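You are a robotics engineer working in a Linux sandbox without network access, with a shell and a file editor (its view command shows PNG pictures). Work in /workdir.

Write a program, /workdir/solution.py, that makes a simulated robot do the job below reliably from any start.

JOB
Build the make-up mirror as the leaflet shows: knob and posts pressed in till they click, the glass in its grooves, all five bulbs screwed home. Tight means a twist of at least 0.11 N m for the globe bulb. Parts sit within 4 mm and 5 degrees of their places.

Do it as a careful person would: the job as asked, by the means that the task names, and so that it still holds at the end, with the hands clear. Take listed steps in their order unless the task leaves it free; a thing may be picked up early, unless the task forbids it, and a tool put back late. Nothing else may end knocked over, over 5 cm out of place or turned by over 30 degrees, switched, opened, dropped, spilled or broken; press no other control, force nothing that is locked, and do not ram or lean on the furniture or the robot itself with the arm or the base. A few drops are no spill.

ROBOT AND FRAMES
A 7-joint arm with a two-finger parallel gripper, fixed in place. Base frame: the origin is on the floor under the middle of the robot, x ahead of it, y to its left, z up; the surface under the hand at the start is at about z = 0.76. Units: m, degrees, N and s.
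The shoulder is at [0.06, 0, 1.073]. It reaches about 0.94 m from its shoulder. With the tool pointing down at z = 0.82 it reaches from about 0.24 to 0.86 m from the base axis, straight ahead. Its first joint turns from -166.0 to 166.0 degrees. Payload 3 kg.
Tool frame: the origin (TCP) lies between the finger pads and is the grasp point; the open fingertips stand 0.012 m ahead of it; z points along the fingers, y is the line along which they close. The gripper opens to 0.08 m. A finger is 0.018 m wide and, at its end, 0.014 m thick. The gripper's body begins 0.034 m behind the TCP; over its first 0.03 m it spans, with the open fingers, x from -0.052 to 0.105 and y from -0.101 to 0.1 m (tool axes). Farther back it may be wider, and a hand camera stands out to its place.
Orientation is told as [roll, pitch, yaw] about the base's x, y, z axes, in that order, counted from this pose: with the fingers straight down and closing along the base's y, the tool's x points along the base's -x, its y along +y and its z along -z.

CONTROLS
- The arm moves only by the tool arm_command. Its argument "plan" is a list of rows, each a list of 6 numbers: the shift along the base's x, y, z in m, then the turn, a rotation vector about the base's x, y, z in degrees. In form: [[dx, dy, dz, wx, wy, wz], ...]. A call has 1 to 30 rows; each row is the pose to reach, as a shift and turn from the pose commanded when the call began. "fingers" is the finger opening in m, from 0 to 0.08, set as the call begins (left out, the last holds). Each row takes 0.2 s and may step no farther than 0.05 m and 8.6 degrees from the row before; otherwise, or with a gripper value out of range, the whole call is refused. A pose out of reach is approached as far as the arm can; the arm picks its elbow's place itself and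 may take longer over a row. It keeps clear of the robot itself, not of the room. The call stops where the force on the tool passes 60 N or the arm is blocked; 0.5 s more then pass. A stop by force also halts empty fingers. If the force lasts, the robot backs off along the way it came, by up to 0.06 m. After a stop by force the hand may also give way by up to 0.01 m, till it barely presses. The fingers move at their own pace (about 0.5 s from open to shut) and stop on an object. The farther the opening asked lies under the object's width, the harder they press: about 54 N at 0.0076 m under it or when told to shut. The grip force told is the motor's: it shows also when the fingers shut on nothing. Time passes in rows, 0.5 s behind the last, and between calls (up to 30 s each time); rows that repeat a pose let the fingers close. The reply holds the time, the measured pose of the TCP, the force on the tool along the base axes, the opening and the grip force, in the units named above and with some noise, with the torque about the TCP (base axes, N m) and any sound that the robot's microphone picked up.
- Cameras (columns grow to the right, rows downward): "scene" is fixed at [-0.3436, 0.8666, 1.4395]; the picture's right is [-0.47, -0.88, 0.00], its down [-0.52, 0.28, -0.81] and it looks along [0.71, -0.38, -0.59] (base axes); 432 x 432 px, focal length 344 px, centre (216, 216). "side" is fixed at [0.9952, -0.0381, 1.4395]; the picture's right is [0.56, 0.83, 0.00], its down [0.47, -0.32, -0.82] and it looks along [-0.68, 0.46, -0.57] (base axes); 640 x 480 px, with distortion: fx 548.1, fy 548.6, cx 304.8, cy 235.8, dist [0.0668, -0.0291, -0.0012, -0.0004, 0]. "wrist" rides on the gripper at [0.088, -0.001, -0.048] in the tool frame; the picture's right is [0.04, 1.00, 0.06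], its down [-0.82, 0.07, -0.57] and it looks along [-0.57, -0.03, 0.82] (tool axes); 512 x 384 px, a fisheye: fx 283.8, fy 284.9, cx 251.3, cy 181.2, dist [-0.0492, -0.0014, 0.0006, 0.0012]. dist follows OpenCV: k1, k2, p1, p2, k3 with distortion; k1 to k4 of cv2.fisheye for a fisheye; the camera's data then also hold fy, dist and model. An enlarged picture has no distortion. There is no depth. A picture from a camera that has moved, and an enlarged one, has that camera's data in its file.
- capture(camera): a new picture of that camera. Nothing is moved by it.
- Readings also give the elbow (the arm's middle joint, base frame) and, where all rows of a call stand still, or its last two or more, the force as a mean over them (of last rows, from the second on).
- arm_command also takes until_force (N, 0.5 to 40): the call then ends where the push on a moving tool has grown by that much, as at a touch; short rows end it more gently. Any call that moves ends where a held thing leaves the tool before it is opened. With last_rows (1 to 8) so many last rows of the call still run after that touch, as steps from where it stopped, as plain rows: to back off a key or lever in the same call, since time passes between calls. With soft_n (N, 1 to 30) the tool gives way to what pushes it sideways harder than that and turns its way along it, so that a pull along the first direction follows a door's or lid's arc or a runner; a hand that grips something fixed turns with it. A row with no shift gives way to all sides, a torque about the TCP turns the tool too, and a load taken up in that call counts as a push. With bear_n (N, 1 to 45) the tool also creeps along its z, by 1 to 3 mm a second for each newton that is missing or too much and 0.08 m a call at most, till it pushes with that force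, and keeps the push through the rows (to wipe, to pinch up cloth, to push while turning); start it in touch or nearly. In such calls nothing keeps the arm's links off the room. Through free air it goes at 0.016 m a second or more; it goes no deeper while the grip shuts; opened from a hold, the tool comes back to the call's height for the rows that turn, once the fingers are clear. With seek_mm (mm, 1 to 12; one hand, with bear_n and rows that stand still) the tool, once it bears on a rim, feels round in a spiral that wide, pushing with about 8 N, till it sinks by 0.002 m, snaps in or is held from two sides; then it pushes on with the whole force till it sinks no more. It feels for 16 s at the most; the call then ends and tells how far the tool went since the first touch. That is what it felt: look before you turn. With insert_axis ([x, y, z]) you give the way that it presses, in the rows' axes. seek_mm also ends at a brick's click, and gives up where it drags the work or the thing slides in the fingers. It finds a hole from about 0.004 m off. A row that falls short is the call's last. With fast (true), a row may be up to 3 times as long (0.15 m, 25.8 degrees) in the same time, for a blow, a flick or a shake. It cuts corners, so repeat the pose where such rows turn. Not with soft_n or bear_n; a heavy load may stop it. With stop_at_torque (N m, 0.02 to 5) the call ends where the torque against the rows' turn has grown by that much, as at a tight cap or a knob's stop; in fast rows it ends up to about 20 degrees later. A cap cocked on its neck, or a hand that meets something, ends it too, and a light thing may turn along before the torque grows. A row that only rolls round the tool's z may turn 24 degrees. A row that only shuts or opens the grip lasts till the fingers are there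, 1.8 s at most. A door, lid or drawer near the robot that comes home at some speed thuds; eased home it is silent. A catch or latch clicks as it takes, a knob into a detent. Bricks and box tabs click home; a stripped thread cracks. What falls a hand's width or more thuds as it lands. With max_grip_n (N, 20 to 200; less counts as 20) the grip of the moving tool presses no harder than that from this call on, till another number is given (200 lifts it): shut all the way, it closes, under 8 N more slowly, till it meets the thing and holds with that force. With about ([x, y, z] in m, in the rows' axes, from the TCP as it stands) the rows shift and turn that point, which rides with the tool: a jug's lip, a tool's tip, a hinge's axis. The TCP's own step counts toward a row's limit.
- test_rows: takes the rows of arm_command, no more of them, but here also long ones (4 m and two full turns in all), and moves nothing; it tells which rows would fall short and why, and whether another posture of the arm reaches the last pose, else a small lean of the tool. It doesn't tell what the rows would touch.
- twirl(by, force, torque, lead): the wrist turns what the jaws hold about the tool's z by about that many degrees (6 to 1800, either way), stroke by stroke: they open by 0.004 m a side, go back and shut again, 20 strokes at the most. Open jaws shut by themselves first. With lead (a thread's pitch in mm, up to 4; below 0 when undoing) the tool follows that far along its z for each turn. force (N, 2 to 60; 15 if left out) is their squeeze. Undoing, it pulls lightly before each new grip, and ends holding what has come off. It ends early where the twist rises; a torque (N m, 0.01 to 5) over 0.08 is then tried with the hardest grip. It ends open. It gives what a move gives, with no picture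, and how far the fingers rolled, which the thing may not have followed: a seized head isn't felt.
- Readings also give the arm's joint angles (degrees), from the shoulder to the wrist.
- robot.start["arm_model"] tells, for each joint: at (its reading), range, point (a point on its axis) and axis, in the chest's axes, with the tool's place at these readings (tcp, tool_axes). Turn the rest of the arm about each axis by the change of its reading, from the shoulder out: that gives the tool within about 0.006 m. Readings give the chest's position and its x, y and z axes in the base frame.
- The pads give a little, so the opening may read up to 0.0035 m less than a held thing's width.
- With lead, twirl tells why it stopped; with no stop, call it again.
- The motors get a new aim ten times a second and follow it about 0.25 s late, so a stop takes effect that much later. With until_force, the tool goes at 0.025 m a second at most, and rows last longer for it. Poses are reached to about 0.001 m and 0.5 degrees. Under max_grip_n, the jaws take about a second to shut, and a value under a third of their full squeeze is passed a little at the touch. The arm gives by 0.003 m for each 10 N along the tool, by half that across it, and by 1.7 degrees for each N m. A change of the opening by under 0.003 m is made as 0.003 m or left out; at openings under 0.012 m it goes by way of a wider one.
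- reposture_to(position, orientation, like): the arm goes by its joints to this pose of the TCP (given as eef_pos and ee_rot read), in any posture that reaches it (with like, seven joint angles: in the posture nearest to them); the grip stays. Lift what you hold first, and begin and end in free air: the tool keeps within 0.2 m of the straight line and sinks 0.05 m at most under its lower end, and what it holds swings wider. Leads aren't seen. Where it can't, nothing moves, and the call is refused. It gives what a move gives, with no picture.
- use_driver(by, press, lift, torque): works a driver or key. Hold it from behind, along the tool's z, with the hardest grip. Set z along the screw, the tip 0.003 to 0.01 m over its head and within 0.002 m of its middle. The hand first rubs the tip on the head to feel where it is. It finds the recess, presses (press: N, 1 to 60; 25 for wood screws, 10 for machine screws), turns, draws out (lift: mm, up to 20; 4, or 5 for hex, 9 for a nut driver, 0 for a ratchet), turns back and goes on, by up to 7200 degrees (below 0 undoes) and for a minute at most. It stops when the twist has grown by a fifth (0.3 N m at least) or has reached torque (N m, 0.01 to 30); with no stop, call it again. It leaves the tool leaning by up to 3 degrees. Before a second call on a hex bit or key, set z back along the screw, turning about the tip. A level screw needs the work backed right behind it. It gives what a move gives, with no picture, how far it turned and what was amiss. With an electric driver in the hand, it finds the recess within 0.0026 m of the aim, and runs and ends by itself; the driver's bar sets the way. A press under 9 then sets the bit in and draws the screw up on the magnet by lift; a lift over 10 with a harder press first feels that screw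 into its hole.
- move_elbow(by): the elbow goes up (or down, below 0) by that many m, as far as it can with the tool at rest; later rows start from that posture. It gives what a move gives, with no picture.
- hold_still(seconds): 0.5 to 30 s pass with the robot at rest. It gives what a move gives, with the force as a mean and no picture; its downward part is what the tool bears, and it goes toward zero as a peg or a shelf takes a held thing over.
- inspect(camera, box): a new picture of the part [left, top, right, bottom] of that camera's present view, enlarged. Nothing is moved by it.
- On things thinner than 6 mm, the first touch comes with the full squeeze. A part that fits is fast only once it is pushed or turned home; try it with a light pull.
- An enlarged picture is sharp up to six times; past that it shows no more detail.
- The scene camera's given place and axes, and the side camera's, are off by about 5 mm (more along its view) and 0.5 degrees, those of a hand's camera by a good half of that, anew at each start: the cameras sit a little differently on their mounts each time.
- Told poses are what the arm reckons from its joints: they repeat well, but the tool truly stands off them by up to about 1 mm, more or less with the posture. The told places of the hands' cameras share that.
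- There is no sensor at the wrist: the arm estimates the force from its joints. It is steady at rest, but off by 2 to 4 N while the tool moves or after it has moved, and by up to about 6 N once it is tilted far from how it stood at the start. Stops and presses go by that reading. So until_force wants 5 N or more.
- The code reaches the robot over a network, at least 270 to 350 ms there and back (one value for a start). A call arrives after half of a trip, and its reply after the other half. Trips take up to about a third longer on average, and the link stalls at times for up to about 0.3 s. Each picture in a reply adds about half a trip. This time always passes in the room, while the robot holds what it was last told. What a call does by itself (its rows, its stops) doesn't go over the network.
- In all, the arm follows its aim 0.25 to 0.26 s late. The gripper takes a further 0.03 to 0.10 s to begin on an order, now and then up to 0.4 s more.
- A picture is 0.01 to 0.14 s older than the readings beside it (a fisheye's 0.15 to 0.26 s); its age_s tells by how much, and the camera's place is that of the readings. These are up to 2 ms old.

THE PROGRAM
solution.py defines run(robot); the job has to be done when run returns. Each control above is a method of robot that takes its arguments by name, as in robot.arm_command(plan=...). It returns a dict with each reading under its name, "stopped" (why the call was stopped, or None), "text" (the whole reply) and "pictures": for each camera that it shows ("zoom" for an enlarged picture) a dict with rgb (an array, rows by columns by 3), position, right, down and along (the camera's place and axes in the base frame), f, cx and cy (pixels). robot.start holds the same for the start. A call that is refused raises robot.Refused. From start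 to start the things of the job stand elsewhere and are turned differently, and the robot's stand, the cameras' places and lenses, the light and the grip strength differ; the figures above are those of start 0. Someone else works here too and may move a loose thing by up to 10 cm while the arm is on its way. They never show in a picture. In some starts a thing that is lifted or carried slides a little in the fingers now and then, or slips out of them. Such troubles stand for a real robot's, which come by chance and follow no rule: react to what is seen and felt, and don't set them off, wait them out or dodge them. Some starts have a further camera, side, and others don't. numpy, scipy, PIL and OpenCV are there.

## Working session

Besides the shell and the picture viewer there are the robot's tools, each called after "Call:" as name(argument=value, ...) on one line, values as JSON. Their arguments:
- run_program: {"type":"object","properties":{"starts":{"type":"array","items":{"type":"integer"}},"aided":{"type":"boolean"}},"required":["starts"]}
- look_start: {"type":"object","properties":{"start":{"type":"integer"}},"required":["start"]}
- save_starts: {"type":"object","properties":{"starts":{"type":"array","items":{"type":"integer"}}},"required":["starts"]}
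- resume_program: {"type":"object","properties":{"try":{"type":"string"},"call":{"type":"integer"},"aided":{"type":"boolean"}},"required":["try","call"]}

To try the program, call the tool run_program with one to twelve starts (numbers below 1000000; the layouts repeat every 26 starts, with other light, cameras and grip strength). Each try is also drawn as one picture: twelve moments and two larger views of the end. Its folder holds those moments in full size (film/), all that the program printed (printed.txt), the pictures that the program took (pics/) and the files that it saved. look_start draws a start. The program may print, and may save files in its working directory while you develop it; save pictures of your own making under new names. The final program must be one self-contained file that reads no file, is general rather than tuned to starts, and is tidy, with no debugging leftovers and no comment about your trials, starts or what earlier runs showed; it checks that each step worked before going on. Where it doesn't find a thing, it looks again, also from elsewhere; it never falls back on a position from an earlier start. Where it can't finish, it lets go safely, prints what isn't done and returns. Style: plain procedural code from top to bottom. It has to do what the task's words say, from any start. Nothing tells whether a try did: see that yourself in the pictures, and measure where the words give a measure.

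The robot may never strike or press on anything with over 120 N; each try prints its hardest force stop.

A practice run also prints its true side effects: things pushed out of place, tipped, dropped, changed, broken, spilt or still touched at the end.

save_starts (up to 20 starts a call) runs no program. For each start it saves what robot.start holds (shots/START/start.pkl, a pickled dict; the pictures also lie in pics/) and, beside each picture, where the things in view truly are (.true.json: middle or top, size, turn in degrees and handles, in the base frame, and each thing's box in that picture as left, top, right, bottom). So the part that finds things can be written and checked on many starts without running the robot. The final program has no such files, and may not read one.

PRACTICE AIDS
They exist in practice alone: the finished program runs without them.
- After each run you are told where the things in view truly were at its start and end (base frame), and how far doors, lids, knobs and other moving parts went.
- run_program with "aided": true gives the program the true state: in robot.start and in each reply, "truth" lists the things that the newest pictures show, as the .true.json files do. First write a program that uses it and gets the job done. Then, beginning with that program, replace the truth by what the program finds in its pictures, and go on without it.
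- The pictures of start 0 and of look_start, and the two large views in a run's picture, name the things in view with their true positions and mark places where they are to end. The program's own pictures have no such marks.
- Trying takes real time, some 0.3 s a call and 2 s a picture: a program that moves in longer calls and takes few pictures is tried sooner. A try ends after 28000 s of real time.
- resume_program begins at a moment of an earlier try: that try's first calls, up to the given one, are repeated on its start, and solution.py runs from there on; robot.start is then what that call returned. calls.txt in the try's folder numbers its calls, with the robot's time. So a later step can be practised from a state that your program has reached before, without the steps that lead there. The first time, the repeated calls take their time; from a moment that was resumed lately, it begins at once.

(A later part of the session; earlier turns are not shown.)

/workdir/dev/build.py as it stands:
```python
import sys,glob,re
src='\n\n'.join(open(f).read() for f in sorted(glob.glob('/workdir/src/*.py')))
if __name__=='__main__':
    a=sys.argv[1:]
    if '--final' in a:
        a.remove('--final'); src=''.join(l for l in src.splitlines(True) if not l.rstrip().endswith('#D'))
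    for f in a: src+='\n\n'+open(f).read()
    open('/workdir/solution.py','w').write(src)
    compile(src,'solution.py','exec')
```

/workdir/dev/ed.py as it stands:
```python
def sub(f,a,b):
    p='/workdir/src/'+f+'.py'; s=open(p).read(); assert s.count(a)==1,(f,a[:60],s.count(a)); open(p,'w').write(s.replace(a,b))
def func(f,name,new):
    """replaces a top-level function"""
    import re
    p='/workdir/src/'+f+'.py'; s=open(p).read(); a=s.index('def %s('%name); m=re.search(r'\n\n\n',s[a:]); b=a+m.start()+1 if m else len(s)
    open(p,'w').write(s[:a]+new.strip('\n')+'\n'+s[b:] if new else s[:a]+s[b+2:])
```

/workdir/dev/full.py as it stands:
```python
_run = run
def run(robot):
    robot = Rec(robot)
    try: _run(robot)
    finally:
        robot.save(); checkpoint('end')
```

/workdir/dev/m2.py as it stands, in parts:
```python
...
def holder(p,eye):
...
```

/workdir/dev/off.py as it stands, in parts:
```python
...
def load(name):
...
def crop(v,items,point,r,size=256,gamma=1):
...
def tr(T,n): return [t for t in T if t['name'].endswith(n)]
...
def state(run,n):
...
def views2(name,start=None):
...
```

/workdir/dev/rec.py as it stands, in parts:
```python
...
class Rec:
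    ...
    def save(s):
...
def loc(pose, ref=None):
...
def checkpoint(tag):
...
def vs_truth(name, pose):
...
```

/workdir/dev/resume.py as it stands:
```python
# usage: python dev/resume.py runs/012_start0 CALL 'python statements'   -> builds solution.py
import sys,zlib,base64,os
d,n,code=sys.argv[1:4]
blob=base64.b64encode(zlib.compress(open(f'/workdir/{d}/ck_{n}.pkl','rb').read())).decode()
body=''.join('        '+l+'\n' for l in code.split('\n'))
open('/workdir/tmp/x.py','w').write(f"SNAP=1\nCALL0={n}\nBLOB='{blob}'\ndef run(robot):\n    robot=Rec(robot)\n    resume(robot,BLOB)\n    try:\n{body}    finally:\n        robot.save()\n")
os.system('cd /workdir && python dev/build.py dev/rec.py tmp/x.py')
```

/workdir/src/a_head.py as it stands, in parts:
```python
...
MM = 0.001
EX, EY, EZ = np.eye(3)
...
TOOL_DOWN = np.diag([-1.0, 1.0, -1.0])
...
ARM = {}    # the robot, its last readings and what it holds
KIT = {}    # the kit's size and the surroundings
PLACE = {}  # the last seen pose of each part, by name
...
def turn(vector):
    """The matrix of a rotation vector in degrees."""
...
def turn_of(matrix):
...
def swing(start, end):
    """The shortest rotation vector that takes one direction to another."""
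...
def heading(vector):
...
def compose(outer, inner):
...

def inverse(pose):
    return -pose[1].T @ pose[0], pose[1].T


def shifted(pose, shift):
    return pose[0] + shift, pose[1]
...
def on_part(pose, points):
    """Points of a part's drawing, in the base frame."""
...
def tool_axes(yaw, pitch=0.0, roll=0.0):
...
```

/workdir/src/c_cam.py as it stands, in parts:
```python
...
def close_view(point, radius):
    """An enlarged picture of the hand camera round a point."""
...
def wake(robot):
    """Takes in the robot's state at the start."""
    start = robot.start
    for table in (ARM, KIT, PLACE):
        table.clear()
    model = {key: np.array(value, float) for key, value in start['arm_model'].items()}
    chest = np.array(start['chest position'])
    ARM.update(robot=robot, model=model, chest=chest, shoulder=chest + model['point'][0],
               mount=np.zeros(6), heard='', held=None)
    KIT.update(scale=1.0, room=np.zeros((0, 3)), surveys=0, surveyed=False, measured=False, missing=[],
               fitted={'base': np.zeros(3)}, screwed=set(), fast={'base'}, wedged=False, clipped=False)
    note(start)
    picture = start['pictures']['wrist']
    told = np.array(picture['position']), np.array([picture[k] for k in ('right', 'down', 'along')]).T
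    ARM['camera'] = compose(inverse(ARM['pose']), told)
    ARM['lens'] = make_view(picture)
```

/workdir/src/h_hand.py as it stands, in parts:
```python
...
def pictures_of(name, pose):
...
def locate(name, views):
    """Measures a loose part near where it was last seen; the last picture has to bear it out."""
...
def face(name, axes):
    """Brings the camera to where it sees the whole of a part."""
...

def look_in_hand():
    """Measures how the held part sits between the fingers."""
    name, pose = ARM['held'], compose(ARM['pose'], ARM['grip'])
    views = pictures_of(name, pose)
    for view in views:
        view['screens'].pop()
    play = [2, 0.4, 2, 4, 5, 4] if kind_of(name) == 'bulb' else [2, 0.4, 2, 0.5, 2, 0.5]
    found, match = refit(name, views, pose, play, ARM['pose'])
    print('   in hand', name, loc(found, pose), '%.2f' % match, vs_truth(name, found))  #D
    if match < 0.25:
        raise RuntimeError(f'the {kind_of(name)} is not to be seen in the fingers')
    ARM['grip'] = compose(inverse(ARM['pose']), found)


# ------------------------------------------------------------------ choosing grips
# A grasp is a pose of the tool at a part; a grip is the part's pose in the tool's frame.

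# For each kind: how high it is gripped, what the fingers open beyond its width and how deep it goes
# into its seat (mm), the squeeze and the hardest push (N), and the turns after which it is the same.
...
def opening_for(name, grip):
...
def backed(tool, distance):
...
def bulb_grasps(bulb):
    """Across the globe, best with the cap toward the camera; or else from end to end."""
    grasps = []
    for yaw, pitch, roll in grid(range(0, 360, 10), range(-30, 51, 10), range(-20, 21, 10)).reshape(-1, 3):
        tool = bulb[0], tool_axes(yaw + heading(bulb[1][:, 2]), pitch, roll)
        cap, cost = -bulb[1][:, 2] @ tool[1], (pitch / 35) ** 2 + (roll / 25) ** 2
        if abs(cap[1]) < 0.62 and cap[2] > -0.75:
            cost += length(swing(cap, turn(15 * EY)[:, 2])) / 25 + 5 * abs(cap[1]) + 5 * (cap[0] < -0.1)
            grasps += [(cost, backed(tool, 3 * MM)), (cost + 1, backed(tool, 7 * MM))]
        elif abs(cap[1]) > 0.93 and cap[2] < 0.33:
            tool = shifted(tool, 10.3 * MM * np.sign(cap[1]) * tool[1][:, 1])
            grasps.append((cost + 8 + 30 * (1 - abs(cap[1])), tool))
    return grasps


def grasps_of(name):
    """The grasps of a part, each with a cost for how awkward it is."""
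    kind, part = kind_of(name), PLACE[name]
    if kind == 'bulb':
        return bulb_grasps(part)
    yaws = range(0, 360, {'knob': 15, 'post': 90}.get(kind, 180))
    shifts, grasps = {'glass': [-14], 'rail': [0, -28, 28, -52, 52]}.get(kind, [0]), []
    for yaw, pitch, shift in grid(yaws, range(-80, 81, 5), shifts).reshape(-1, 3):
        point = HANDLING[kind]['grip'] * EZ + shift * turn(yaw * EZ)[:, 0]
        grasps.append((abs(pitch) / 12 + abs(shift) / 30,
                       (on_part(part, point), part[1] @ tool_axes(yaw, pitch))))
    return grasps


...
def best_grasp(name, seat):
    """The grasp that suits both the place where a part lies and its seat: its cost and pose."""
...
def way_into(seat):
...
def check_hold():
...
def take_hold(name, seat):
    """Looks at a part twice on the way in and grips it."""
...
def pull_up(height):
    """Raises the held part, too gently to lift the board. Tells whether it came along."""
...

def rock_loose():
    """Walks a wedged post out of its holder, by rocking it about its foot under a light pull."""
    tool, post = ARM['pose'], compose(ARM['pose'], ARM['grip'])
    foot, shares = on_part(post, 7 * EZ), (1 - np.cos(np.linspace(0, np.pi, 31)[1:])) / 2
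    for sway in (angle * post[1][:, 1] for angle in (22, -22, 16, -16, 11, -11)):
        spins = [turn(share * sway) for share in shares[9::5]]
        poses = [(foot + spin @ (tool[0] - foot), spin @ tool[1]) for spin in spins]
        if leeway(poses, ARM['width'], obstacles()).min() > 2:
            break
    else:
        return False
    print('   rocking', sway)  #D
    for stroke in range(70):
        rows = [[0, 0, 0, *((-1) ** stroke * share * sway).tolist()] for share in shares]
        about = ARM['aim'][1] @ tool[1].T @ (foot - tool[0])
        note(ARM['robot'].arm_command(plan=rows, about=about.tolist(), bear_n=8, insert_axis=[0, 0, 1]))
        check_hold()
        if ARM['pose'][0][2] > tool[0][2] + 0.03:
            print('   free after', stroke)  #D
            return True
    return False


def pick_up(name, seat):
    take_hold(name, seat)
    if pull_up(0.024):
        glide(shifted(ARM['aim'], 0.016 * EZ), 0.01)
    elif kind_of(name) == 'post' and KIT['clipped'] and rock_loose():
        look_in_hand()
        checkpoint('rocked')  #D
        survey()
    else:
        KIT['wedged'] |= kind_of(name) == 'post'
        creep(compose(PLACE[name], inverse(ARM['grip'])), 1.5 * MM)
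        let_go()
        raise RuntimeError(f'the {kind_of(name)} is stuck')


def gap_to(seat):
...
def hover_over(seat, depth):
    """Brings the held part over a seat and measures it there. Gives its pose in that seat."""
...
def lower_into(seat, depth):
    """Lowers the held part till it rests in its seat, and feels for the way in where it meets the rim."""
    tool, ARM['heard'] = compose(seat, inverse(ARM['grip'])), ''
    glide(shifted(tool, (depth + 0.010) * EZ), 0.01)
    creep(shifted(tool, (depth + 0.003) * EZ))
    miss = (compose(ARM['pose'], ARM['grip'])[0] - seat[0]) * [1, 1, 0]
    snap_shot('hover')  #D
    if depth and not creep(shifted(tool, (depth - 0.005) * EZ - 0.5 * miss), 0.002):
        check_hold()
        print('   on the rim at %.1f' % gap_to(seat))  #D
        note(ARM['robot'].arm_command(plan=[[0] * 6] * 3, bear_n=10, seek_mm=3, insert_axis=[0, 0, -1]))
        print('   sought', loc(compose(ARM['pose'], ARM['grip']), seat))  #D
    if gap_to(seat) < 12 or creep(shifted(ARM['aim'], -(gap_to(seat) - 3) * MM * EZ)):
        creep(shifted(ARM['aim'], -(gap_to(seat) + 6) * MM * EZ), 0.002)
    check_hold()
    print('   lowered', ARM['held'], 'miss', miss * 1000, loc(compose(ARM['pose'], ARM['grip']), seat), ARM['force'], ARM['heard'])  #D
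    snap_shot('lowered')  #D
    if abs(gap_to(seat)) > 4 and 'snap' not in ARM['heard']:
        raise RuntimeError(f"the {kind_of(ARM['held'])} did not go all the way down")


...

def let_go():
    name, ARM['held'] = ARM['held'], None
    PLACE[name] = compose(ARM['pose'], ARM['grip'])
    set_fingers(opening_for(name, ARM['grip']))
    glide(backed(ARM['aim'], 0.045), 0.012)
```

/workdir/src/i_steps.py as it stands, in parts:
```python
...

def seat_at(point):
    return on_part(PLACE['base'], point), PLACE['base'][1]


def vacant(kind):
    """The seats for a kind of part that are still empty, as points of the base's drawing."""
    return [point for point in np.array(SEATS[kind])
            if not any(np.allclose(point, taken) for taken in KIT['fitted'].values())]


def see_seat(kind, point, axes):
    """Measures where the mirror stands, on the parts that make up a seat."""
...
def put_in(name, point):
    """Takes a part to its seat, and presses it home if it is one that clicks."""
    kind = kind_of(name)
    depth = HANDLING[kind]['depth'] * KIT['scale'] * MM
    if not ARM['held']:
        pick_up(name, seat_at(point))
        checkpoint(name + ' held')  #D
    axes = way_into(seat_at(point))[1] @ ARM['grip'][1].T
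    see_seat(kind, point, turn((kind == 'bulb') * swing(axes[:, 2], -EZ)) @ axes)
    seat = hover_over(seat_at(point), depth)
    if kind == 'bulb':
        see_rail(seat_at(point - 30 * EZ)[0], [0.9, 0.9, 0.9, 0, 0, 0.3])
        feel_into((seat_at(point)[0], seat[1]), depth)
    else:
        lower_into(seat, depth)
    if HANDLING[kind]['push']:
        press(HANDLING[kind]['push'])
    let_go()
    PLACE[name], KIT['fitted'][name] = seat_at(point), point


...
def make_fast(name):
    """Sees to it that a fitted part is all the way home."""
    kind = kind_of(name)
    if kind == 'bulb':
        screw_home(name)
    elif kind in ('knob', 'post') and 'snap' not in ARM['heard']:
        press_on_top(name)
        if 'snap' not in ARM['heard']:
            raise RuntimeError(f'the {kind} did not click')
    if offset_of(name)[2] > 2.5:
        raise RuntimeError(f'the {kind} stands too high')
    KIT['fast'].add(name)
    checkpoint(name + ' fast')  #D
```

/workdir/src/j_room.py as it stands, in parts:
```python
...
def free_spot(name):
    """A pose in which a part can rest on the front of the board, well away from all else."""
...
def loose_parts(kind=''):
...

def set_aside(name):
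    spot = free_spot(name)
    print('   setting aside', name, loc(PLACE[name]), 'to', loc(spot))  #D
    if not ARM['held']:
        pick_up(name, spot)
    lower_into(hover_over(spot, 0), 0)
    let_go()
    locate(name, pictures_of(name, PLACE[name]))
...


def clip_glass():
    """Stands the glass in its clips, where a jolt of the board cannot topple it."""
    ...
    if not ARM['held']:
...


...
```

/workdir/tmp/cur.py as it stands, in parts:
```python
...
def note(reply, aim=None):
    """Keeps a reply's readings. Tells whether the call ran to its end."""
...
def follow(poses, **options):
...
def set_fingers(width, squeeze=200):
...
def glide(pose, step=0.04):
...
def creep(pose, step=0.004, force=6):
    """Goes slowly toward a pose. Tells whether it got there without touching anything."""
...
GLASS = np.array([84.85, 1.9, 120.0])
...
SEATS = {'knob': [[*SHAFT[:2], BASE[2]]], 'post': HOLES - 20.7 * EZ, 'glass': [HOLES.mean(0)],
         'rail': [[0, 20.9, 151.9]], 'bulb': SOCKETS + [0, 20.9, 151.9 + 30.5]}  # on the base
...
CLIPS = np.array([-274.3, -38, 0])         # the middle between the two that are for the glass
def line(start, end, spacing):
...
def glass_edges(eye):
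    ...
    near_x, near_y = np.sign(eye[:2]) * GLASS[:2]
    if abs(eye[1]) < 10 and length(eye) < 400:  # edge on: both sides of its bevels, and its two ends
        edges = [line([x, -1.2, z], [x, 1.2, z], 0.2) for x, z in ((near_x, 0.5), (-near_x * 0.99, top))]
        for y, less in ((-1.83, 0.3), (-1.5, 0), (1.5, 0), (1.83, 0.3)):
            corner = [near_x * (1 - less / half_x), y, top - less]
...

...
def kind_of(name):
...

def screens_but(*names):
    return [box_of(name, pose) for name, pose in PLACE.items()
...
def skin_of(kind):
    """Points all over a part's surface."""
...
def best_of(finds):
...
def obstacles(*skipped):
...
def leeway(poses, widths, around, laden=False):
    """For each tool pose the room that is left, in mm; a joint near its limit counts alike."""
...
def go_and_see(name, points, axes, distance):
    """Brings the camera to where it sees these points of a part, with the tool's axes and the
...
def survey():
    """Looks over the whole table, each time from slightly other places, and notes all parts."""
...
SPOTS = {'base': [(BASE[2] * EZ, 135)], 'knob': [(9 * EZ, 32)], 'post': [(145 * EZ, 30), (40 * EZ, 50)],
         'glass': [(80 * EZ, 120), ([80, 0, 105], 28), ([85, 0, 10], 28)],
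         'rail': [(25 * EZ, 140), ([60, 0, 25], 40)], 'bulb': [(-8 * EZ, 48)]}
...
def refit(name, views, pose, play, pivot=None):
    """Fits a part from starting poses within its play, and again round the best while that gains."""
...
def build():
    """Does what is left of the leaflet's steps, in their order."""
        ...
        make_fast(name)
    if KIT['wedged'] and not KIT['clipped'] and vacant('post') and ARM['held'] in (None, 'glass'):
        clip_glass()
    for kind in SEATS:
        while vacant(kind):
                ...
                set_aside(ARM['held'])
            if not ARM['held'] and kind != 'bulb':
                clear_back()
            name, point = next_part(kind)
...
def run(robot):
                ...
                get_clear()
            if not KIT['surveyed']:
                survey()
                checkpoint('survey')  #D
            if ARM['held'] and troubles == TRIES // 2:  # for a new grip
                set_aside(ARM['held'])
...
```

View /workdir/tmp/m.png

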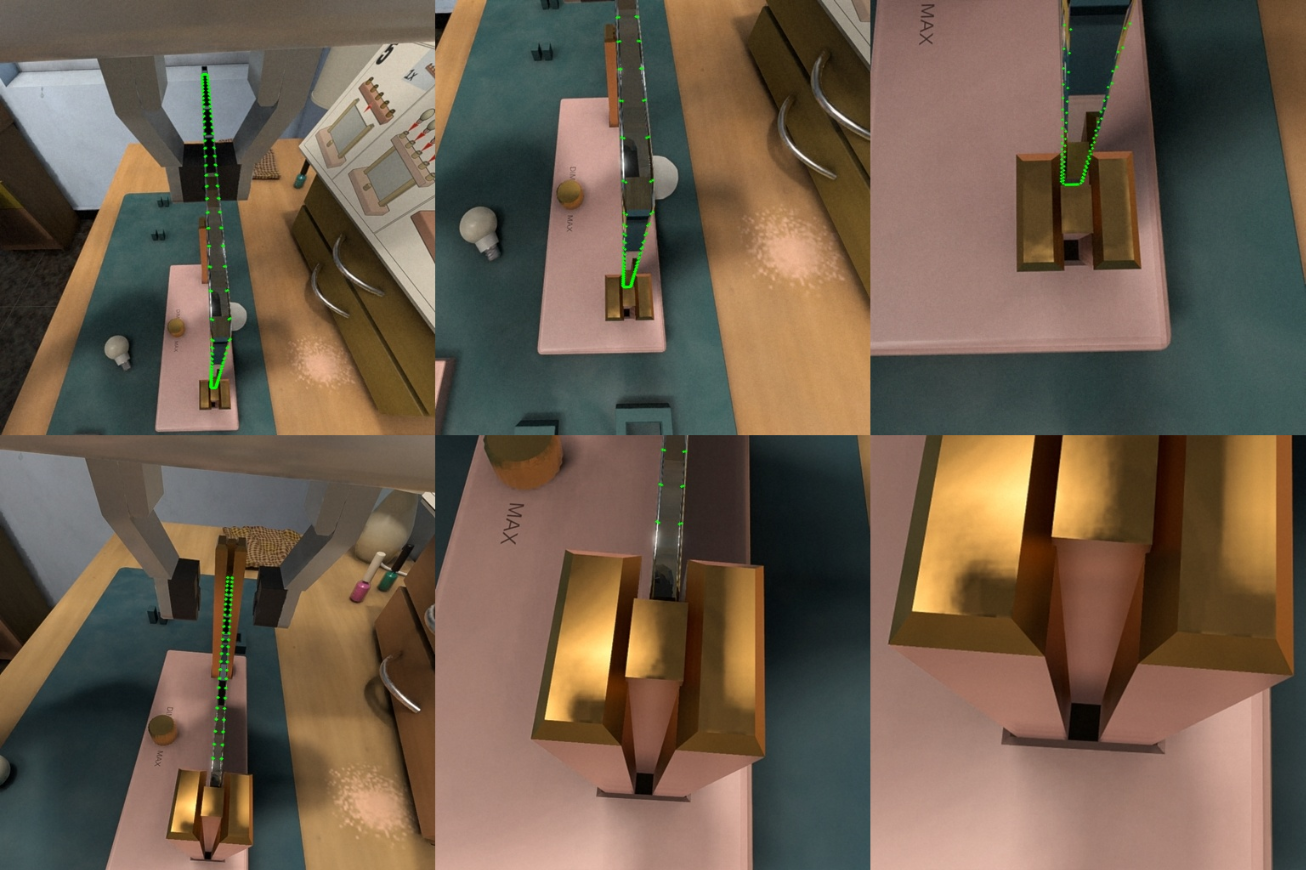

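```bash
cd /workdir && cat > tmp/e.py <<'E'
exec(open('/workdir/dev/ed.py').read())
func('a_head','inverse','''
def inverse(pose):
    back = np.linalg.inv(pose[1])
    return -back @ pose[0], back
''')
sub('d_parts',"""  # edge on: both sides of its bevels, and its two ends
        edges = [line([x, -1.2, z], [x, 1.2, z], 0.2) for x, z in ((near_x, 0.5), (-near_x * 0.99, top))]
""","""  # edge on: its three corners, and both sides of its bevels
        edges = [line([x * 0.998, -1.2, z], [x * 0.998, 1.2, z], 0.15)
                 for x, z in ((near_x, 0.2), (near_x, top - 0.2), (-near_x, top - 0.2))]
""")
E
python tmp/e.py; cat >> dev/off.py <<'E'
def hand_views(run,kind):
    """in-hand picture sets of a run: (name, views, true pose-ish dict); found as runs of len(SPOTS) zooms while a thing of the kind is gripped"""
    st,log=load(run); V={v['call']:v for v in views2(run)}; cks=sorted(int(f.split('_')[-1][:-4]) for f in glob.glob(f'/workdir/runs/{run}/ck_*.pkl')); state(run,cks[0]); n=len(SPOTS[kind])
    for c in V:
        if all(c+j in V for j in range(n)) and c-1 not in V and V[c]['width']<.006 and c+n not in V: yield [V[c+j] for j in range(n)]
E
cat > tmp/t2.py <<'E'
exec(open('/workdir/dev/off.py').read())
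rng=np.random.default_rng(0); ims=[]
for run in ['019_start0','019_start2','019_start4','025_start3','025_start5','025_start13']:
    for vs in hand_views(run,'glass'):
        tool=vs[0]['tool']; t=tr(vs[0]['truth'],'glass')[0]; ax=turn(swing(-tool[1][:,2],EZ))@tool[1]@TOOL_DOWN
        true=(t['centre']-60*MM*KIT['scale']*EZ,ax); ARM['held']='glass'; print(run,vs[0]['call'],end=' ')
        for k in range(3):
            pose=(true[0]+tool[1]@([0,0,0],[1,0,-3.5],[-2,0,-7])[k]*MM,ax); s=turn(tool[1][:,1]*(0,2,-4)[k]); pose=(tool[0]+s@(pose[0]-tool[0]),s@pose[1])
            f,m=refit('glass',vs,pose,[2, 0.4, 2, 0.5, 2, 0.5],tool)
            print('|',(f[0]-true[0])@ax*1e3,'%.1f %.2f'%(turn_of(ax.T@f[1])[1],m),end=' ')
            if k==0: ims+=[crop(vs[j],[(glass_edges,f)],on_part(f,p),r,200) for j,p,r in ((0,[85,0,120],.012),(1,[-85,0,120],.005),(2,[-85,0,0],.006))]
        print()
cv2.imwrite('tmp/m.png',np.hstack([np.vstack(ims[i:i+3]) for i in range(0,min(len(ims),18),3)]))
E
python tmp/t2.py
```

```text
019_start0 164 | [0.77 1.12 0.16] 0.8 0.89 | [-3.5   0.85 -1.08] 2.5 0.86 | [0.28 1.   3.44] 1.0 0.81 
019_start2 209 | [-0.41 -0.17 -1.37] -0.2 0.86 | [-2.47 -0.05 -0.84] 1.9 0.84 | [5.76 0.41 0.91] -4.0 0.83 
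019_start4 66 | [-0.98  1.34  0.6 ] -0.4 0.83 | [-1.07  1.37  1.97] -0.5 0.84 | [-1.33  1.07  3.28] 0.7 0.84 
019_start4 183 | [-0.41  1.24 -5.5 ] 0.2 0.84 | [-1.16  0.45  2.22] 0.7 0.78 | [-0.64  1.   -2.25] -0.2 0.81 
025_start3 311 | [-0.21  0.06 -4.96] 0.3 0.83 | [-3.41  0.04 -3.08] 1.1 0.79 | [ 3.43 -0.25  3.04] -2.4 0.81 
025_start5 87 | [ 0.27  0.13 -0.82] -0.3 0.90 | [ 0.27  0.14 -0.82] -0.3 0.89 | [ 0.23  0.21 -0.11] -0.4 0.88 
025_start13 177 | [-0.5   0.17 -0.9 ] -0.1 0.88 | [-0.46  0.18 -1.76] -0.0 0.87 | [-0.48  0.18 -1.48] -0.0 0.87 
025_start13 383 | [-0.06  0.41 -3.62] 0.3 0.85 | [-0.07  0.43 -3.61] 0.3 0.86 | [ 0.81  0.03 -0.97] -0.3 0.85 
```

View /workdir/tmp/m.png

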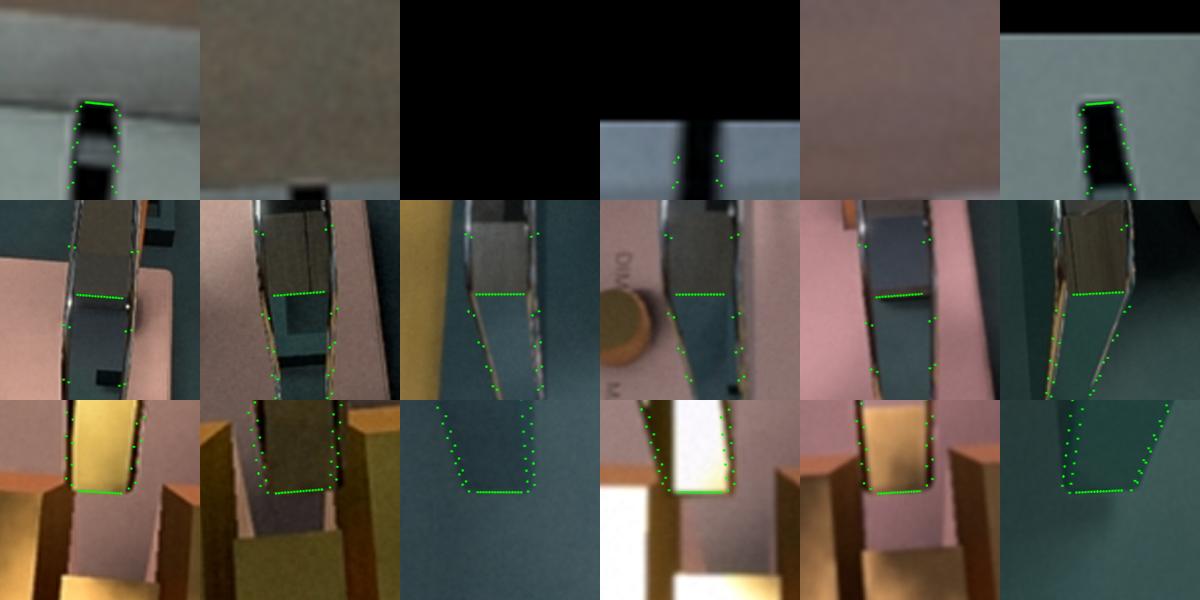

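```bash
cd /workdir && git mv 2>/dev/null; mv src/i_steps.py src/j_steps.py; mv src/j_room.py src/i_room.py; cat > tmp/e.py <<'E'
exec(open('/workdir/dev/ed.py').read())
sub('h_hand',"{'glass': [-14],","{'glass': [-9],")
func('h_hand','look_in_hand','''
def look_in_hand():
    """Measures how the held part sits between the fingers, where it may have slid."""
    name, pose = ARM['held'], compose(ARM['pose'], ARM['grip'])
    views = pictures_of(name, pose)
    for view in views:
        view['screens'].pop()
    play = {'bulb': [2, 0.4, 2, 4, 5, 4],
            'glass': [1, 0.4, 0.3, 0.5, 1, 0.5]}.get(kind_of(name), [2, 0.4, 2, 0.5, 2, 0.5])
    found, match = refit(name, views, pose, play, ARM['pose'])
    if match < 0.7:
        wider = refit(name, views, pose, np.multiply(play, [2, 1, 2.5, 1, 2, 1]), ARM['pose'])
        found, match = best_of([(found, match + 0.03), wider])
    print('   in hand', name, loc(found, pose), '%.2f' % match, vs_truth(name, found))  #D
    if match < 0.25:
        raise RuntimeError(f'the {kind_of(name)} is not to be seen in the fingers')
    ARM['grip'] = compose(inverse(ARM['pose']), found)
''')
sub('h_hand',"grasps += [(cost, backed(tool, 3 * MM)), (cost + 1, backed(tool, 7 * MM))]","grasps += [(cost + short / 2.5, backed(tool, short * MM)) for short in (0, 3, 6)]")
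func('h_hand','rock_loose','')
func('h_hand','pick_up','''
def let_go():
    name, ARM['held'] = ARM['held'], None
    PLACE[name] = compose(ARM['pose'], ARM['grip'])
    if name == 'glass':  # it settles between the fingers before they leave it
        set_fingers(ARM['width'] + 3.2 * MM)
        follow([ARM['aim']] * 10)
    set_fingers(opening_for(name, ARM['grip']))
    glide(backed(ARM['aim'], 0.045), 0.012)


def pick_up(name, seat):
    """Grips a part and lifts it. A part that does not come is left where it is."""
    take_hold(name, seat)
    if not pull_up(0.024):
        KIT['stuck'].add(kind_of(name))
        creep(compose(PLACE[name], inverse(ARM['grip'])), 1.5 * MM)
        let_go()
        raise RuntimeError(f'the {kind_of(name)} is stuck')
    glide(shifted(ARM['aim'], 0.016 * EZ), 0.01)
''')
s=open('/workdir/src/h_hand.py').read(); s=s[:s.rindex('\n\ndef let_go')]; open('/workdir/src/h_hand.py','w').write(s)
func('h_hand','pick_up','''
def pick_up(name, seat):
    """Grips a part and lifts it. Tells whether it came; if not, it is left where it is."""
    take_hold(name, seat)
    if pull_up(0.024):
        glide(shifted(ARM['aim'], 0.016 * EZ), 0.01)
        return True
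    creep(compose(PLACE[name], inverse(ARM['grip'])), 1.5 * MM)
    let_go()
    return False
''')
sub('h_hand',"if abs(gap_to(seat)) > 4 and 'snap'","if abs(gap_to(seat)) > (8 if ARM['held'] == 'glass' else 4) and 'snap'")
sub('c_cam',", wedged=False, clipped=False)",", clipped=False)")
func('j_steps','seat_at','')
func('j_steps','vacant','')
sub('d_parts',"def screens_but(",'''def seat_at(point):
    return on_part(PLACE['base'], point), PLACE['base'][1]


def vacant(kind):
    """The seats for a kind of part that are still empty, as points of the base's drawing."""
    return [point for point in np.array(SEATS[kind])
            if not any(np.allclose(point, taken) for taken in KIT['fitted'].values())]


def screens_but(''')
func('i_room','clip_glass','')
func('i_room','set_aside','''
def clips_pose():
    return on_part(PLACE['board'], CLIPS), PLACE['board'][1]


def between_clips():
    return [name for name in loose_parts() if name != 'glass'
            and np.all(np.abs(compose(inverse(clips_pose()), PLACE[name])[0]) < (GLASS + 40) * MM)]


def see_clips():
    clips = clips_pose()
    tops = on_part(clips, [[-56, 0, 23], [56, 0, 23]])
    go_and_see('clips', tops, way_into(clips)[1] @ ARM['grip'][1].T, 0.24)
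    clips, match = refit('clips', [close_view(top, 0.035) for top in tops], clips, [3, 3, 0.3, 0, 0, 1.5])
    print('   clips', loc(clips, PLACE['board']), '%.2f' % match)  #D
    if match < 0.3:
        raise LookupError('the clips are not where they were')
    return clips


def set_aside(name):
    """Puts a part down on a free spot; the glass goes into its clips if they are free."""
    clipping = name == 'glass' and not between_clips() and (ARM['held'] or not KIT['clipped'])
    spot, depth = (clips_pose(), 22 * KIT['scale'] * MM) if clipping else (free_spot(name), 0)
    print('   setting aside', name, loc(PLACE[name]), 'to', loc(spot))  #D
    if not ARM['held'] and not pick_up(name, spot):
        raise RuntimeError(f'the {kind_of(name)} is stuck')
    lower_into(hover_over(see_clips() if clipping else spot, depth), depth)
    let_go()
    if name == 'glass':
        KIT['clipped'] = bool(clipping)
    locate(name, pictures_of(name, PLACE[name]))
    checkpoint(name + ' aside')  #D


def rock_post():
    """Rocks the gripped post about its foot under a light pull. Tells whether it came out."""
    tool, post = ARM['pose'], compose(ARM['pose'], ARM['grip'])
    foot, shares = on_part(post, 7 * EZ), (1 - np.cos(np.linspace(0, np.pi, 31)[1:])) / 2
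    for sway in (angle * post[1][:, 1] for angle in (22, -22, 16, -16, 11, -11)):
        spins = [turn(share * sway) for share in shares[9::5]]
        poses = [(foot + spin @ (tool[0] - foot), spin @ tool[1]) for spin in spins]
        if leeway(poses, ARM['width'], obstacles()).min() > 2:
            break
    else:
        return False
    print('   rocking', sway)  #D
    for sign in (1, -1) * 4:
        rows = [[0, 0, 0, *(sign * share * sway).tolist()] for share in shares]
        about = ARM['aim'][1] @ tool[1].T @ (foot - tool[0])
        note(ARM['robot'].arm_command(plan=rows, about=about.tolist(), bear_n=8, insert_axis=[0, 0, 1]))
        check_hold()
        if ARM['pose'][0][2] > tool[0][2] + 0.03:
            return True
    return False


def work_loose(name, seat):
    """Walks a wedged post out of its holder. That jolts the board, so the glass is clipped first."""
    if kind_of(name) != 'post':
        raise RuntimeError(f'the {kind_of(name)} is stuck')
    if loose_parts('glass') and not KIT['clipped']:
        for other in [*between_clips(), 'glass']:
            set_aside(other)
    KIT['surveyed'] = False
    for _ in range(10):
        take_hold(name, seat)
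        free = rock_post()
        look_in_hand()
        if free:
            return
        let_go()
    raise RuntimeError('the post is stuck in its holder')
''')
sub('j_steps',"""    if not ARM['held']:
        pick_up(name, seat_at(point))
        checkpoint(name + ' held')  #D
""","""    if not ARM['held'] and not pick_up(name, seat_at(point)):
        work_loose(name, seat_at(point))
    checkpoint(name + ' held')  #D
""")
sub('j_steps',"""            raise RuntimeError(f'the {kind} did not click')
""","""            raise RuntimeError(f'the {kind} did not click')
    elif kind == 'glass':
        face(name, tool_axes(heading(PLACE['base'][1][:, 1]), -10))
""")
sub('k_run',"""    if KIT['wedged'] and not KIT['clipped'] and vacant('post') and ARM['held'] in (None, 'glass'):
        clip_glass()
""","")
sub('k_run',"""            if not ARM['held'] and kind != 'bulb':
""","""            if not KIT['surveyed']:
                survey()
            if not ARM['held'] and kind != 'bulb':
""")
E
python tmp/e.py && python dev/build.py dev/rec.py dev/full.py && tail -5 src/h_hand.py && head -8 src/j_steps.py
cat > tmp/t7.py <<'E'
exec(open('/workdir/dev/off.py').read())
def set_aside(name):
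    clipping = name == 'glass' and not between_clips() and (ARM['held'] or not KIT['clipped'])
    f=clips_pose() if clipping else free_spot(name); print('[%s %s %.0f]'%('clip' if clipping else 'aside',name,best_grasp(name,f)[0]),end=' '); PLACE[name]=f
    if name=='glass': KIT['clipped']=clipping
def put_in(name,point):
    print('%s %.0f;'%(name,best_grasp(name,seat_at(point))[0]),end=' '); PLACE[name],KIT['fitted'][name]=seat_at(point),point
def make_fast(name): KIT['fast'].add(name)
for n in map(int,sys.argv[1:]):
    st(n); KIT.update(fitted={'base':np.zeros(3)},fast={'base'},surveyed=True,clipped=False); t=time.time(); print(n,loc(PLACE['knob'],clips_pose()),end=': ')
    try: build()
    except RuntimeError as e: print(e)
    print('%.0fs'%(time.time()-t),flush=True)
E
(OMP_NUM_THREADS=1 timeout 550 python tmp/t7.py 4 5 10 > tmp/a.txt & OMP_NUM_THREADS=1 timeout 550 python tmp/t7.py 11 18 1 > tmp/b.txt; wait); cat tmp/a.txt tmp/b.txt
```

```text
        follow([(ARM['aim'][0] - 3 * MM * EZ - drift, turn(-twist) @ ARM['aim'][1])] * 3)
        if start[0][2] - ARM['pose'][0][2] > 4 * MM:
            break
    print('   pressed', (ARM['pose'][0] - start[0]) * 1000, ARM['force'], ARM['heard'])  #D
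    follow([ARM['pose']] * 2)
# ------------------------------------------------------------------ the leaflet's steps

def see_seat(kind, point, axes):
    """Measures where the mirror stands, on the parts that make up a seat."""
    hosts = {'knob': ['base'], 'post': ['base'], 'bulb': ['rail']}.get(kind, ['post 1', 'post 2'])
    mouths = [seat_at(point + HANDLING[kind]['depth'] * EZ)[0]]
    if len(hosts) > 1:
        mouths = [on_part(PLACE[host], POST[2] * EZ) for host in hosts]
4 (62.1 33.5 -0.9 | -0.0 0.0 -1.4): [aside glass 2] knob 5; post 2 1; post 1 1; glass 2; rail 2; bulb 1 5; bulb 3 7; bulb 5 11; bulb 2 14; bulb 4 25; 78s
5 (19.3 -78.6 -0.1 | 0.0 0.0 0.2): [clip glass 2] knob 5; post 2 2; post 1 1; [aside bulb 4 11] glass 2; rail 3; bulb 1 6; bulb 4 7; bulb 5 6; bulb 2 9; bulb 3 7; 48s
10 (-12.8 -72.4 -1.0 | -0.0 0.0 0.3): [clip glass 2] knob 6; post 2 1; post 1 1; glass 2; rail 7; bulb 1 2; bulb 5 6; bulb 4 6; bulb 2 6; bulb 3 9; 91s
11 (-9.9 48.8 -0.1 | -0.0 0.0 -0.0): [aside bulb 5 21] [clip glass 2] knob 10; post 2 1; post 1 1; glass 2; rail 4; bulb 1 2; bulb 2 5; bulb 5 5; bulb 3 7; bulb 4 5; 70s
18 (-7.9 -37.7 -0.5 | 0.0 0.0 -0.2): [aside glass 2] knob 4; post 2 1; post 1 1; glass 3; rail 3; bulb 2 5; bulb 1 6; bulb 3 6; bulb 4 5; bulb 5 10; 38s
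1 (334.5 -103.0 -0.7 | 0.0 0.0 -1.0): knob 5; post 2 2; post 1 1; [aside bulb 5 16] glass 2; rail 3; bulb 1 2; bulb 5 6; bulb 3 8; bulb 4 8; bulb 2 18; 87s
```

```bash
cd /workdir && python dev/resume.py runs/025_start5 62 "for k in range(6):
    KIT['clipped']=True
    set_aside('glass')
    print(truth_now('glass'))"
```

```text
(no output)
```

Call:
resume_program(try="025_start5", call=62, aided=true)

```text
start 5: the program crashed; ended at 371 s after 165 calls; force stops 0; side effects: none; picture: runs/026_start5/film.png
truly, at the start (base frame, m): mirror base middle [0.297, 0.646, 0.787], turned -44.0 degrees; mirror glass middle [0.032, 0.754, 0.827], turned -92.0 degrees; bulb rail middle [0.382, 0.363, 0.785], turned -44.0 degrees; dimmer knob middle [-0.002, 0.706, 0.776], turned 67.0 degrees; grooved post middle [0.194, 0.791, 0.845], turned 46.0 degrees; grooved post middle [0.446, 0.546, 0.845], turned 136.0 degrees; globe bulb middle [0.599, 0.254, 0.775], turned -129.0 degrees; globe bulb middle [0.457, 0.369, 0.781], turned -139.0 degrees; globe bulb middle [0.212, 0.563, 0.781], turned -42.0 degrees; globe bulb middle [0.527, 0.582, 0.775], turned -162.0 degrees; globe bulb middle [0.468, 0.665, 0.775], turned 118.0 degrees; teal work board middle [0.264, 0.611, 0.775], turned -44.0 degrees
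truly, at the end (base frame, m): mirror base middle [0.297, 0.646, 0.787], turned -44.0 degrees; mirror glass middle [0.103, 0.512, 0.767], turned -44.0 degrees; bulb rail middle [0.382, 0.363, 0.785], turned -44.0 degrees; dimmer knob middle [-0.002, 0.706, 0.776], turned 67.0 degrees; grooved post middle [0.194, 0.791, 0.845], turned 46.0 degrees; grooved post middle [0.446, 0.546, 0.845], turned 136.0 degrees; globe bulb middle [0.599, 0.254, 0.775], turned -129.0 degrees; globe bulb middle [0.457, 0.369, 0.781], turned -139.0 degrees; globe bulb middle [0.212, 0.563, 0.781], turned -42.0 degrees; globe bulb middle [0.527, 0.582, 0.775], turned -162.0 degrees; globe bulb middle [0.468, 0.665, 0.775], turned 118.0 degrees; teal work board middle [0.264, 0.611, 0.775], turned -44.0 degrees
truly, parts that move: upper vanity chest drawer slides from 0 (shut) to 150 (open) mm: 0 at the start, 0 to 0 on the way, 0 at the end; lower vanity chest drawer slides from 0 (shut) to 150 (open) mm: 0 at the start, 0 to 0 on the way, 0 at the end
.2 0.2 -180.0) change (-0.1 0.0 0.0 | 0.1 0.0 0.0) 0.86
   gripped 3.8 of 3.8 off [0.11 0.32 0.13] [-0.3  0.8  1. ]
   in hand glass (-0.8 0.1 -0.1 | 0.2 0.1 -0.0) 0.84 truth-est [-0.4  0.3 -0.4] tilt 0/0
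   lowered glass miss [ 0.24 -0.25  0.  ] (0.2 -0.2 -0.9 | 0.0 -0.1 0.1) [-0.9 -1.   2.5] 
   locate glass (-45.0 -172.3 -0.9 | -0.0 0.1 -180.0) change (0.1 -0.5 0.1 | 0.0 0.0 0.0) 0.84
== glass aside: call 186, t 310, real 212
glass[144 553 827] y-44 t0
   setting aside glass (-45.0 -172.3 -0.9 | -0.0 0.1 -180.0) to (-44.7 -172.9 0.0 | -0.0 0.0 -0.0)
   grasp glass 1.6 (-35.8 -172.2 108.1 | -0.0 0.1 -180.0)
   locate glass (-45.6 -172.6 -0.7 | -0.1 0.1 -180.0) change (0.6 0.4 0.1 | 0.1 -0.0 0.0) 0.87
   grasp glass 1.6 (-36.5 -172.4 108.2 | -0.1 0.1 -180.0)
   locate glass (-45.5 -172.5 -0.2 | -0.3 0.1 -179.9) change (-0.1 -0.1 0.6 | 0.1 0.0 0.1) 0.86
   gripped 3.8 of 3.8 off [-0.24  0.4  -0.52] [-2.6 -1.1  5.9]
   in hand glass (-0.6 -0.0 -0.3 | 0.1 0.0 0.0) 0.86 truth-est [-0.7  0.5  0.3] tilt 0/0
   lowered glass miss [-0.74 -0.    0.  ] (1.0 -0.2 -0.5 | 0.2 -0.1 -0.3) [-1.6 -0.2  1.5] 
   locate glass (-46.0 -177.5 -0.6 | -0.2 0.1 -177.8) change (0.3 4.8 -0.1 | 0.0 0.0 2.6) 0.37
== glass aside: call 217, t 354, real 268
glass[103 512 767] y-44 t94
   setting aside glass (-46.0 -177.5 -0.6 | -0.2 0.1 -177.8) to (-44.7 -172.9 0.0 | -0.0 0.0 -0.0)
   grasp glass 1.6 (-36.8 -176.7 108.4 | -0.2 0.1 -177.8)
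   locate glass (-45.2 -173.5 -0.5 | 1.2 0.1 179.9) change (-0.9 -3.9 0.0 | -1.4 0.0 -2.4) 0.43
   grasp glass 1.6 (-36.0 -175.8 108.4 | 1.2 0.1 179.9)
   locate glass (-43.3 -173.3 -0.2 | 2.5 0.1 179.7) change (-1.9 -0.2 0.4 | -1.3 0.0 -0.1) 0.19
Traceback (most recent call last):
  File "solution.py", line 1803, in run
    set_aside('glass')
    ~~~~~~~~~^^^^^^^^^
  File "solution.py", line 1411, in set_aside
    if not ARM['held'] and not pick_up(name, spot):
                               ~~~~~~~^^^^^^^^^^^^
  File "solution.py", line 1290, in pick_up
    take_hold(name, seat)
    ~~~~~~~~~^^^^^^^^^^^^
  File "solution.py", line 1250, in take_hold
    locate(name, views)
    ~~~~~~^^^^^^^^^^^^^
  File "solution.py", line 1085, in locate
    raise LookupError(f'the {kind} is not where it was')
LookupError: the glass is not where it was
```

```bash
cd /workdir && cat > tmp/t3.py <<'E'
import pickle,sys,numpy as np
np.set_printoptions(precision=1,suppress=True,linewidth=200)
for run in sys.argv[1:]:
  st,log=pickle.load(open('runs/%s/log.pkl'%run,'rb'))
  idx=[i for i,(n,k,o) in enumerate(log) if 0<k.get('fingers',0) and 0.002<log[i-1][2].get('width',1)<.005]
  for j in idx:
    for i in range(j-1,j+4):
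        n,k,o=log[i]; g=[t for t in o.get('truth') or [] if 'glass' in t['name']]
        if 'eef_pos' in o: print(i+1,'t%.1f'%o['time_s'],'f%.1f'%(1e3*k.get('fingers',-.001)),np.array(o['eef_pos'])*1e3,o['ee_rot'],o['ft_force'],'w%.1f'%(o['width']*1e3),g and (np.array(g[0]['centre'])*1e3,g[0]['tilt']))
    print()
E
python tmp/t3.py 026_start5
```

```text
(no output)
```

```bash
cd /workdir && sed -i "s/if 0<k.get('fingers',0) and 0.002<log\[i-1\]\[2\].get('width',1)<.005\]/if 0<k.get('fingers',0)<0.01]/; s/range(j-1,j+4)/range(j-2,j+4)/" tmp/t3.py && python tmp/t3.py 026_start5
```

```text
26 t171.7 f-1.0 [149.3 546.5 876.3] [-0.3, 0.1, 135.9] [-0.2, 1.5, 2.0] w3.8 (array([143., 553., 827.]), 0)
28 t173.9 f7.0 [149.3 546.4 876.2] [-0.3, 0.1, 135.9] [-0.3, 1.8, 2.5] w7.6 (array([143., 553., 827.]), 1)
29 t176.8 f-1.0 [149.3 546.4 876.2] [-0.3, 0.1, 135.9] [-0.3, 1.8, 2.5] w7.6 (array([143., 553., 827.]), 0)
30 t178.0 f23.9 [149.3 546.4 876.2] [-0.3, 0.1, 135.9] [-0.3, 1.8, 2.5] w23.7 (array([143., 553., 827.]), 0)
31 t180.1 f-1.0 [149.7 546.2 921. ] [-0.4, 0.1, 135.9] [-1.0, 1.7, -2.9] w23.7 (array([143., 553., 827.]), 0)

56 t214.8 f-1.0 [149.9 546.  875.5] [0.0, 0.2, 136.1] [-0.4, 0.9, 0.9] w3.8 (array([143., 552., 827.]), 0)
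58 t216.9 f7.0 [149.9 546.  875.5] [0.0, 0.1, 136.1] [-0.9, 0.6, 1.8] w7.6 (array([143., 552., 827.]), 0)
59 t219.8 f-1.0 [149.9 546.  875.5] [0.0, 0.1, 136.1] [-0.9, 0.5, 1.8] w7.6 (array([143., 552., 827.]), 0)
60 t221.2 f23.9 [149.9 546.  875.5] [0.0, 0.1, 136.1] [-0.9, 0.6, 1.8] w23.7 (array([143., 552., 827.]), 0)
61 t223.2 f-1.0 [150.3 545.7 920.6] [-0.1, 0.1, 136.1] [-0.3, -0.2, -2.2] w23.7 (array([143., 552., 827.]), 0)

86 t257.8 f-1.0 [150.2 546.2 875.7] [-0.1, 0.1, 136.0] [-1.4, 2.1, -0.9] w3.8 (array([143., 553., 827.]), 0)
88 t259.9 f7.0 [150.1 546.2 875.7] [-0.1, 0.1, 136.0] [-1.6, 1.8, 0.4] w7.6 (array([144., 553., 827.]), 0)
89 t262.8 f-1.0 [150.1 546.3 875.7] [-0.1, 0.1, 136.0] [-1.6, 1.8, 0.4] w7.6 (array([143., 553., 827.]), 0)
90 t264.3 f23.9 [150.1 546.3 875.7] [-0.1, 0.1, 136.0] [-1.6, 1.7, 0.4] w23.7 (array([143., 553., 827.]), 0)
91 t266.4 f-1.0 [149.7 545.9 920.7] [-0.2, 0.1, 136.0] [-2.1, 0.7, -2.9] w23.7 (array([143., 553., 827.]), 0)

116 t301.4 f-1.0 [150.1 546.5 875.5] [-0.2, -0.1, 135.9] [-0.9, -1.0, 2.5] w3.8 (array([144., 553., 827.]), 0)
118 t303.4 f7.0 [150.1 546.5 875.5] [-0.2, -0.1, 135.9] [-0.4, 0.2, 0.1] w7.6 (array([144., 553., 827.]), 0)
119 t306.2 f-1.0 [150.1 546.5 875.5] [-0.2, -0.1, 135.9] [-0.4, 0.3, 0.1] w7.6 (array([144., 553., 827.]), 0)
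120 t307.6 f23.9 [150.1 546.5 875.5] [-0.2, -0.1, 135.9] [-0.4, 0.3, 0.1] w23.7 (array([144., 553., 827.]), 0)
121 t309.7 f-1.0 [149.6 546.4 920.2] [-0.2, -0.2, 135.9] [-0.7, 0.7, -1.5] w23.7 (array([144., 553., 827.]), 0)

147 t345.6 f-1.0 [149.5 547.3 875.5] [0.0, -0.2, 135.6] [-1.6, -0.2, 1.5] w3.8 (array([143., 553., 827.]), 0)
149 t347.8 f7.0 [149.6 546.4 875.8] [0.1, -0.2, 136.1] [-2.3, 1.1, 1.2] w7.6 (array([143., 553., 827.]), 0)
150 t350.7 f-1.0 [149.6 546.4 875.8] [0.1, -0.2, 136.1] [-2.3, 1.1, 1.2] w7.6 (array([143., 554., 827.]), 0)
151 t352.0 f23.9 [149.6 546.4 875.8] [0.1, -0.2, 136.1] [-2.4, 1.0, 1.2] w23.7 (array([139., 549., 827.]), 5)
152 t354.2 f-1.0 [149.6 546.  920.5] [0.0, -0.2, 136.1] [-1.0, 1.1, -1.9] w23.7 (array([103., 512., 767.]), 94)
```

```bash
cd /workdir && cat > tmp/e.py <<'E'
exec(open('/workdir/dev/ed.py').read())
func('i_room','clips_pose','')
func('i_room','between_clips','''
def clipped_spot():
    """A pose of the glass in one or both of its clips, away from a loose knob, or None."""
    board, around, best = PLACE['board'], obstacles('glass', 'board'), (None, -1)
    for shift in (0, -50, 50, -90, 90, 120):
        spot = on_part(board, CLIPS + shift * EX), board[1]
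        skin = on_part(spot, skin_of('glass'))
        apart = min([0.07] + [cKDTree(skin).query(PLACE[name][0])[0] for name in loose_parts('knob')])
        if around.query(skin)[0].min() > 9 * MM:
            best = best_of([best, (spot, apart - abs(shift) * MM / 10)])
    return best[0]
''')
func('i_room','see_clips','''
def see_clips(spot):
    """Measures the clips. Gives the held glass's pose in them, corrected."""
    clips = on_part(PLACE['board'], CLIPS), PLACE['board'][1]
    tops = on_part(clips, [[-56, 0, 23], [56, 0, 23]])
    go_and_see('clips', tops, way_into(spot)[1] @ ARM['grip'][1].T, 0.24)
    pose, match = refit('clips', [close_view(top, 0.035) for top in tops], clips, [3, 3, 0.3, 0, 0, 1.5])
    print('   clips', loc(pose, clips), '%.2f' % match)  #D
    if match < 0.3:
        raise LookupError('the clips are not where they were')
    return compose(pose, compose(inverse(clips), spot))
''')
func('i_room','set_aside','''
def set_aside(name):
    """Puts a part down on a free spot; the glass, which topples easily, goes into its clips."""
    in_clips = name == 'glass' and (ARM['held'] or not KIT['clipped']) and clipped_spot()
    spot, depth = (in_clips, 22 * KIT['scale'] * MM) if in_clips else (free_spot(name), 0)
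    print('   setting aside', name, loc(PLACE[name]), 'to', loc(spot))  #D
    if not ARM['held'] and not pick_up(name, spot):
        raise RuntimeError(f'the {kind_of(name)} is stuck')
    lower_into(hover_over(see_clips(spot) if in_clips else spot, depth), depth)
    let_go()
    KIT['clipped'] |= bool(in_clips)
    locate(name, pictures_of(name, PLACE[name]))
    checkpoint(name + ' aside')  #D
''')
sub('i_room',"""        for other in [*between_clips(), 'glass']:
            set_aside(other)
""","""        set_aside('glass')
""")
E
python tmp/e.py && python dev/build.py dev/rec.py dev/full.py
python - <<'E'
s=open('/workdir/tmp/t7.py').read()
s=s.replace("clipping = name == 'glass' and not between_clips() and (ARM['held'] or not KIT['clipped'])","clipping = name == 'glass' and not KIT['clipped'] and clipped_spot()")
s=s.replace("f=clips_pose() if clipping else free_spot(name)","f=clipping or free_spot(name)").replace("'clip' if","'clip %s'%loc(f,clips_pose())[:6] if")
s=s.replace("def put_in","clips_pose=lambda: (on_part(PLACE['board'], CLIPS), PLACE['board'][1])\ndef put_in").replace("KIT['fast'].add(name)","\n    KIT['fast'].add(name)\n    if name=='glass': raise RuntimeError('ok')")
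open('/workdir/tmp/t8.py','w').write(s)
E
(OMP_NUM_THREADS=1 timeout 550 python tmp/t8.py 4 5 10 > tmp/a.txt & OMP_NUM_THREADS=1 timeout 550 python tmp/t8.py 11 18 > tmp/b.txt; wait); cat tmp/a.txt tmp/b.txt
```

```text
4 (62.1 33.5 -0.9 | -0.0 0.0 -1.4): [clip (-90.0 glass 2] knob 5; post 2 1; post 1 1; glass 2; ok
28s
5 (19.3 -78.6 -0.1 | 0.0 0.0 0.2): [clip (0.0 0 glass 2] knob 5; post 2 2; post 1 1; [aside bulb 4 11] glass 2; ok
25s
10 (-12.8 -72.4 -1.0 | -0.0 0.0 0.3): [clip (0.0 0 glass 2] knob 6; post 2 1; post 1 1; glass 2; ok
59s
11 (-9.9 48.8 -0.1 | -0.0 0.0 -0.0): [aside bulb 5 21] [clip (120.0 glass 4] knob 5; post 2 1; post 1 1; glass 2; ok
44s
18 (-7.9 -37.7 -0.5 | 0.0 0.0 -0.2): [clip (120.0 glass 3] knob 5; post 2 1; post 1 1; glass 3; ok
17s
```

```bash
cd /workdir && cat > dev/full.py <<'E'
_run = run
_print = print
_LOG = open('dev.txt', 'w')
def print(*a, **k):
    _print(*a, **k, file=_LOG, flush=True)
    if str(a[0]).startswith(('Trouble', 'Not done', 'The mirror', 'While')): _print(*a, **k)
def run(robot):
    robot = Rec(robot)
    try: _run(robot)
    finally:
        robot.save(); checkpoint('end')
E
python dev/build.py dev/rec.py dev/full.py
```

```text
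(no output)
```

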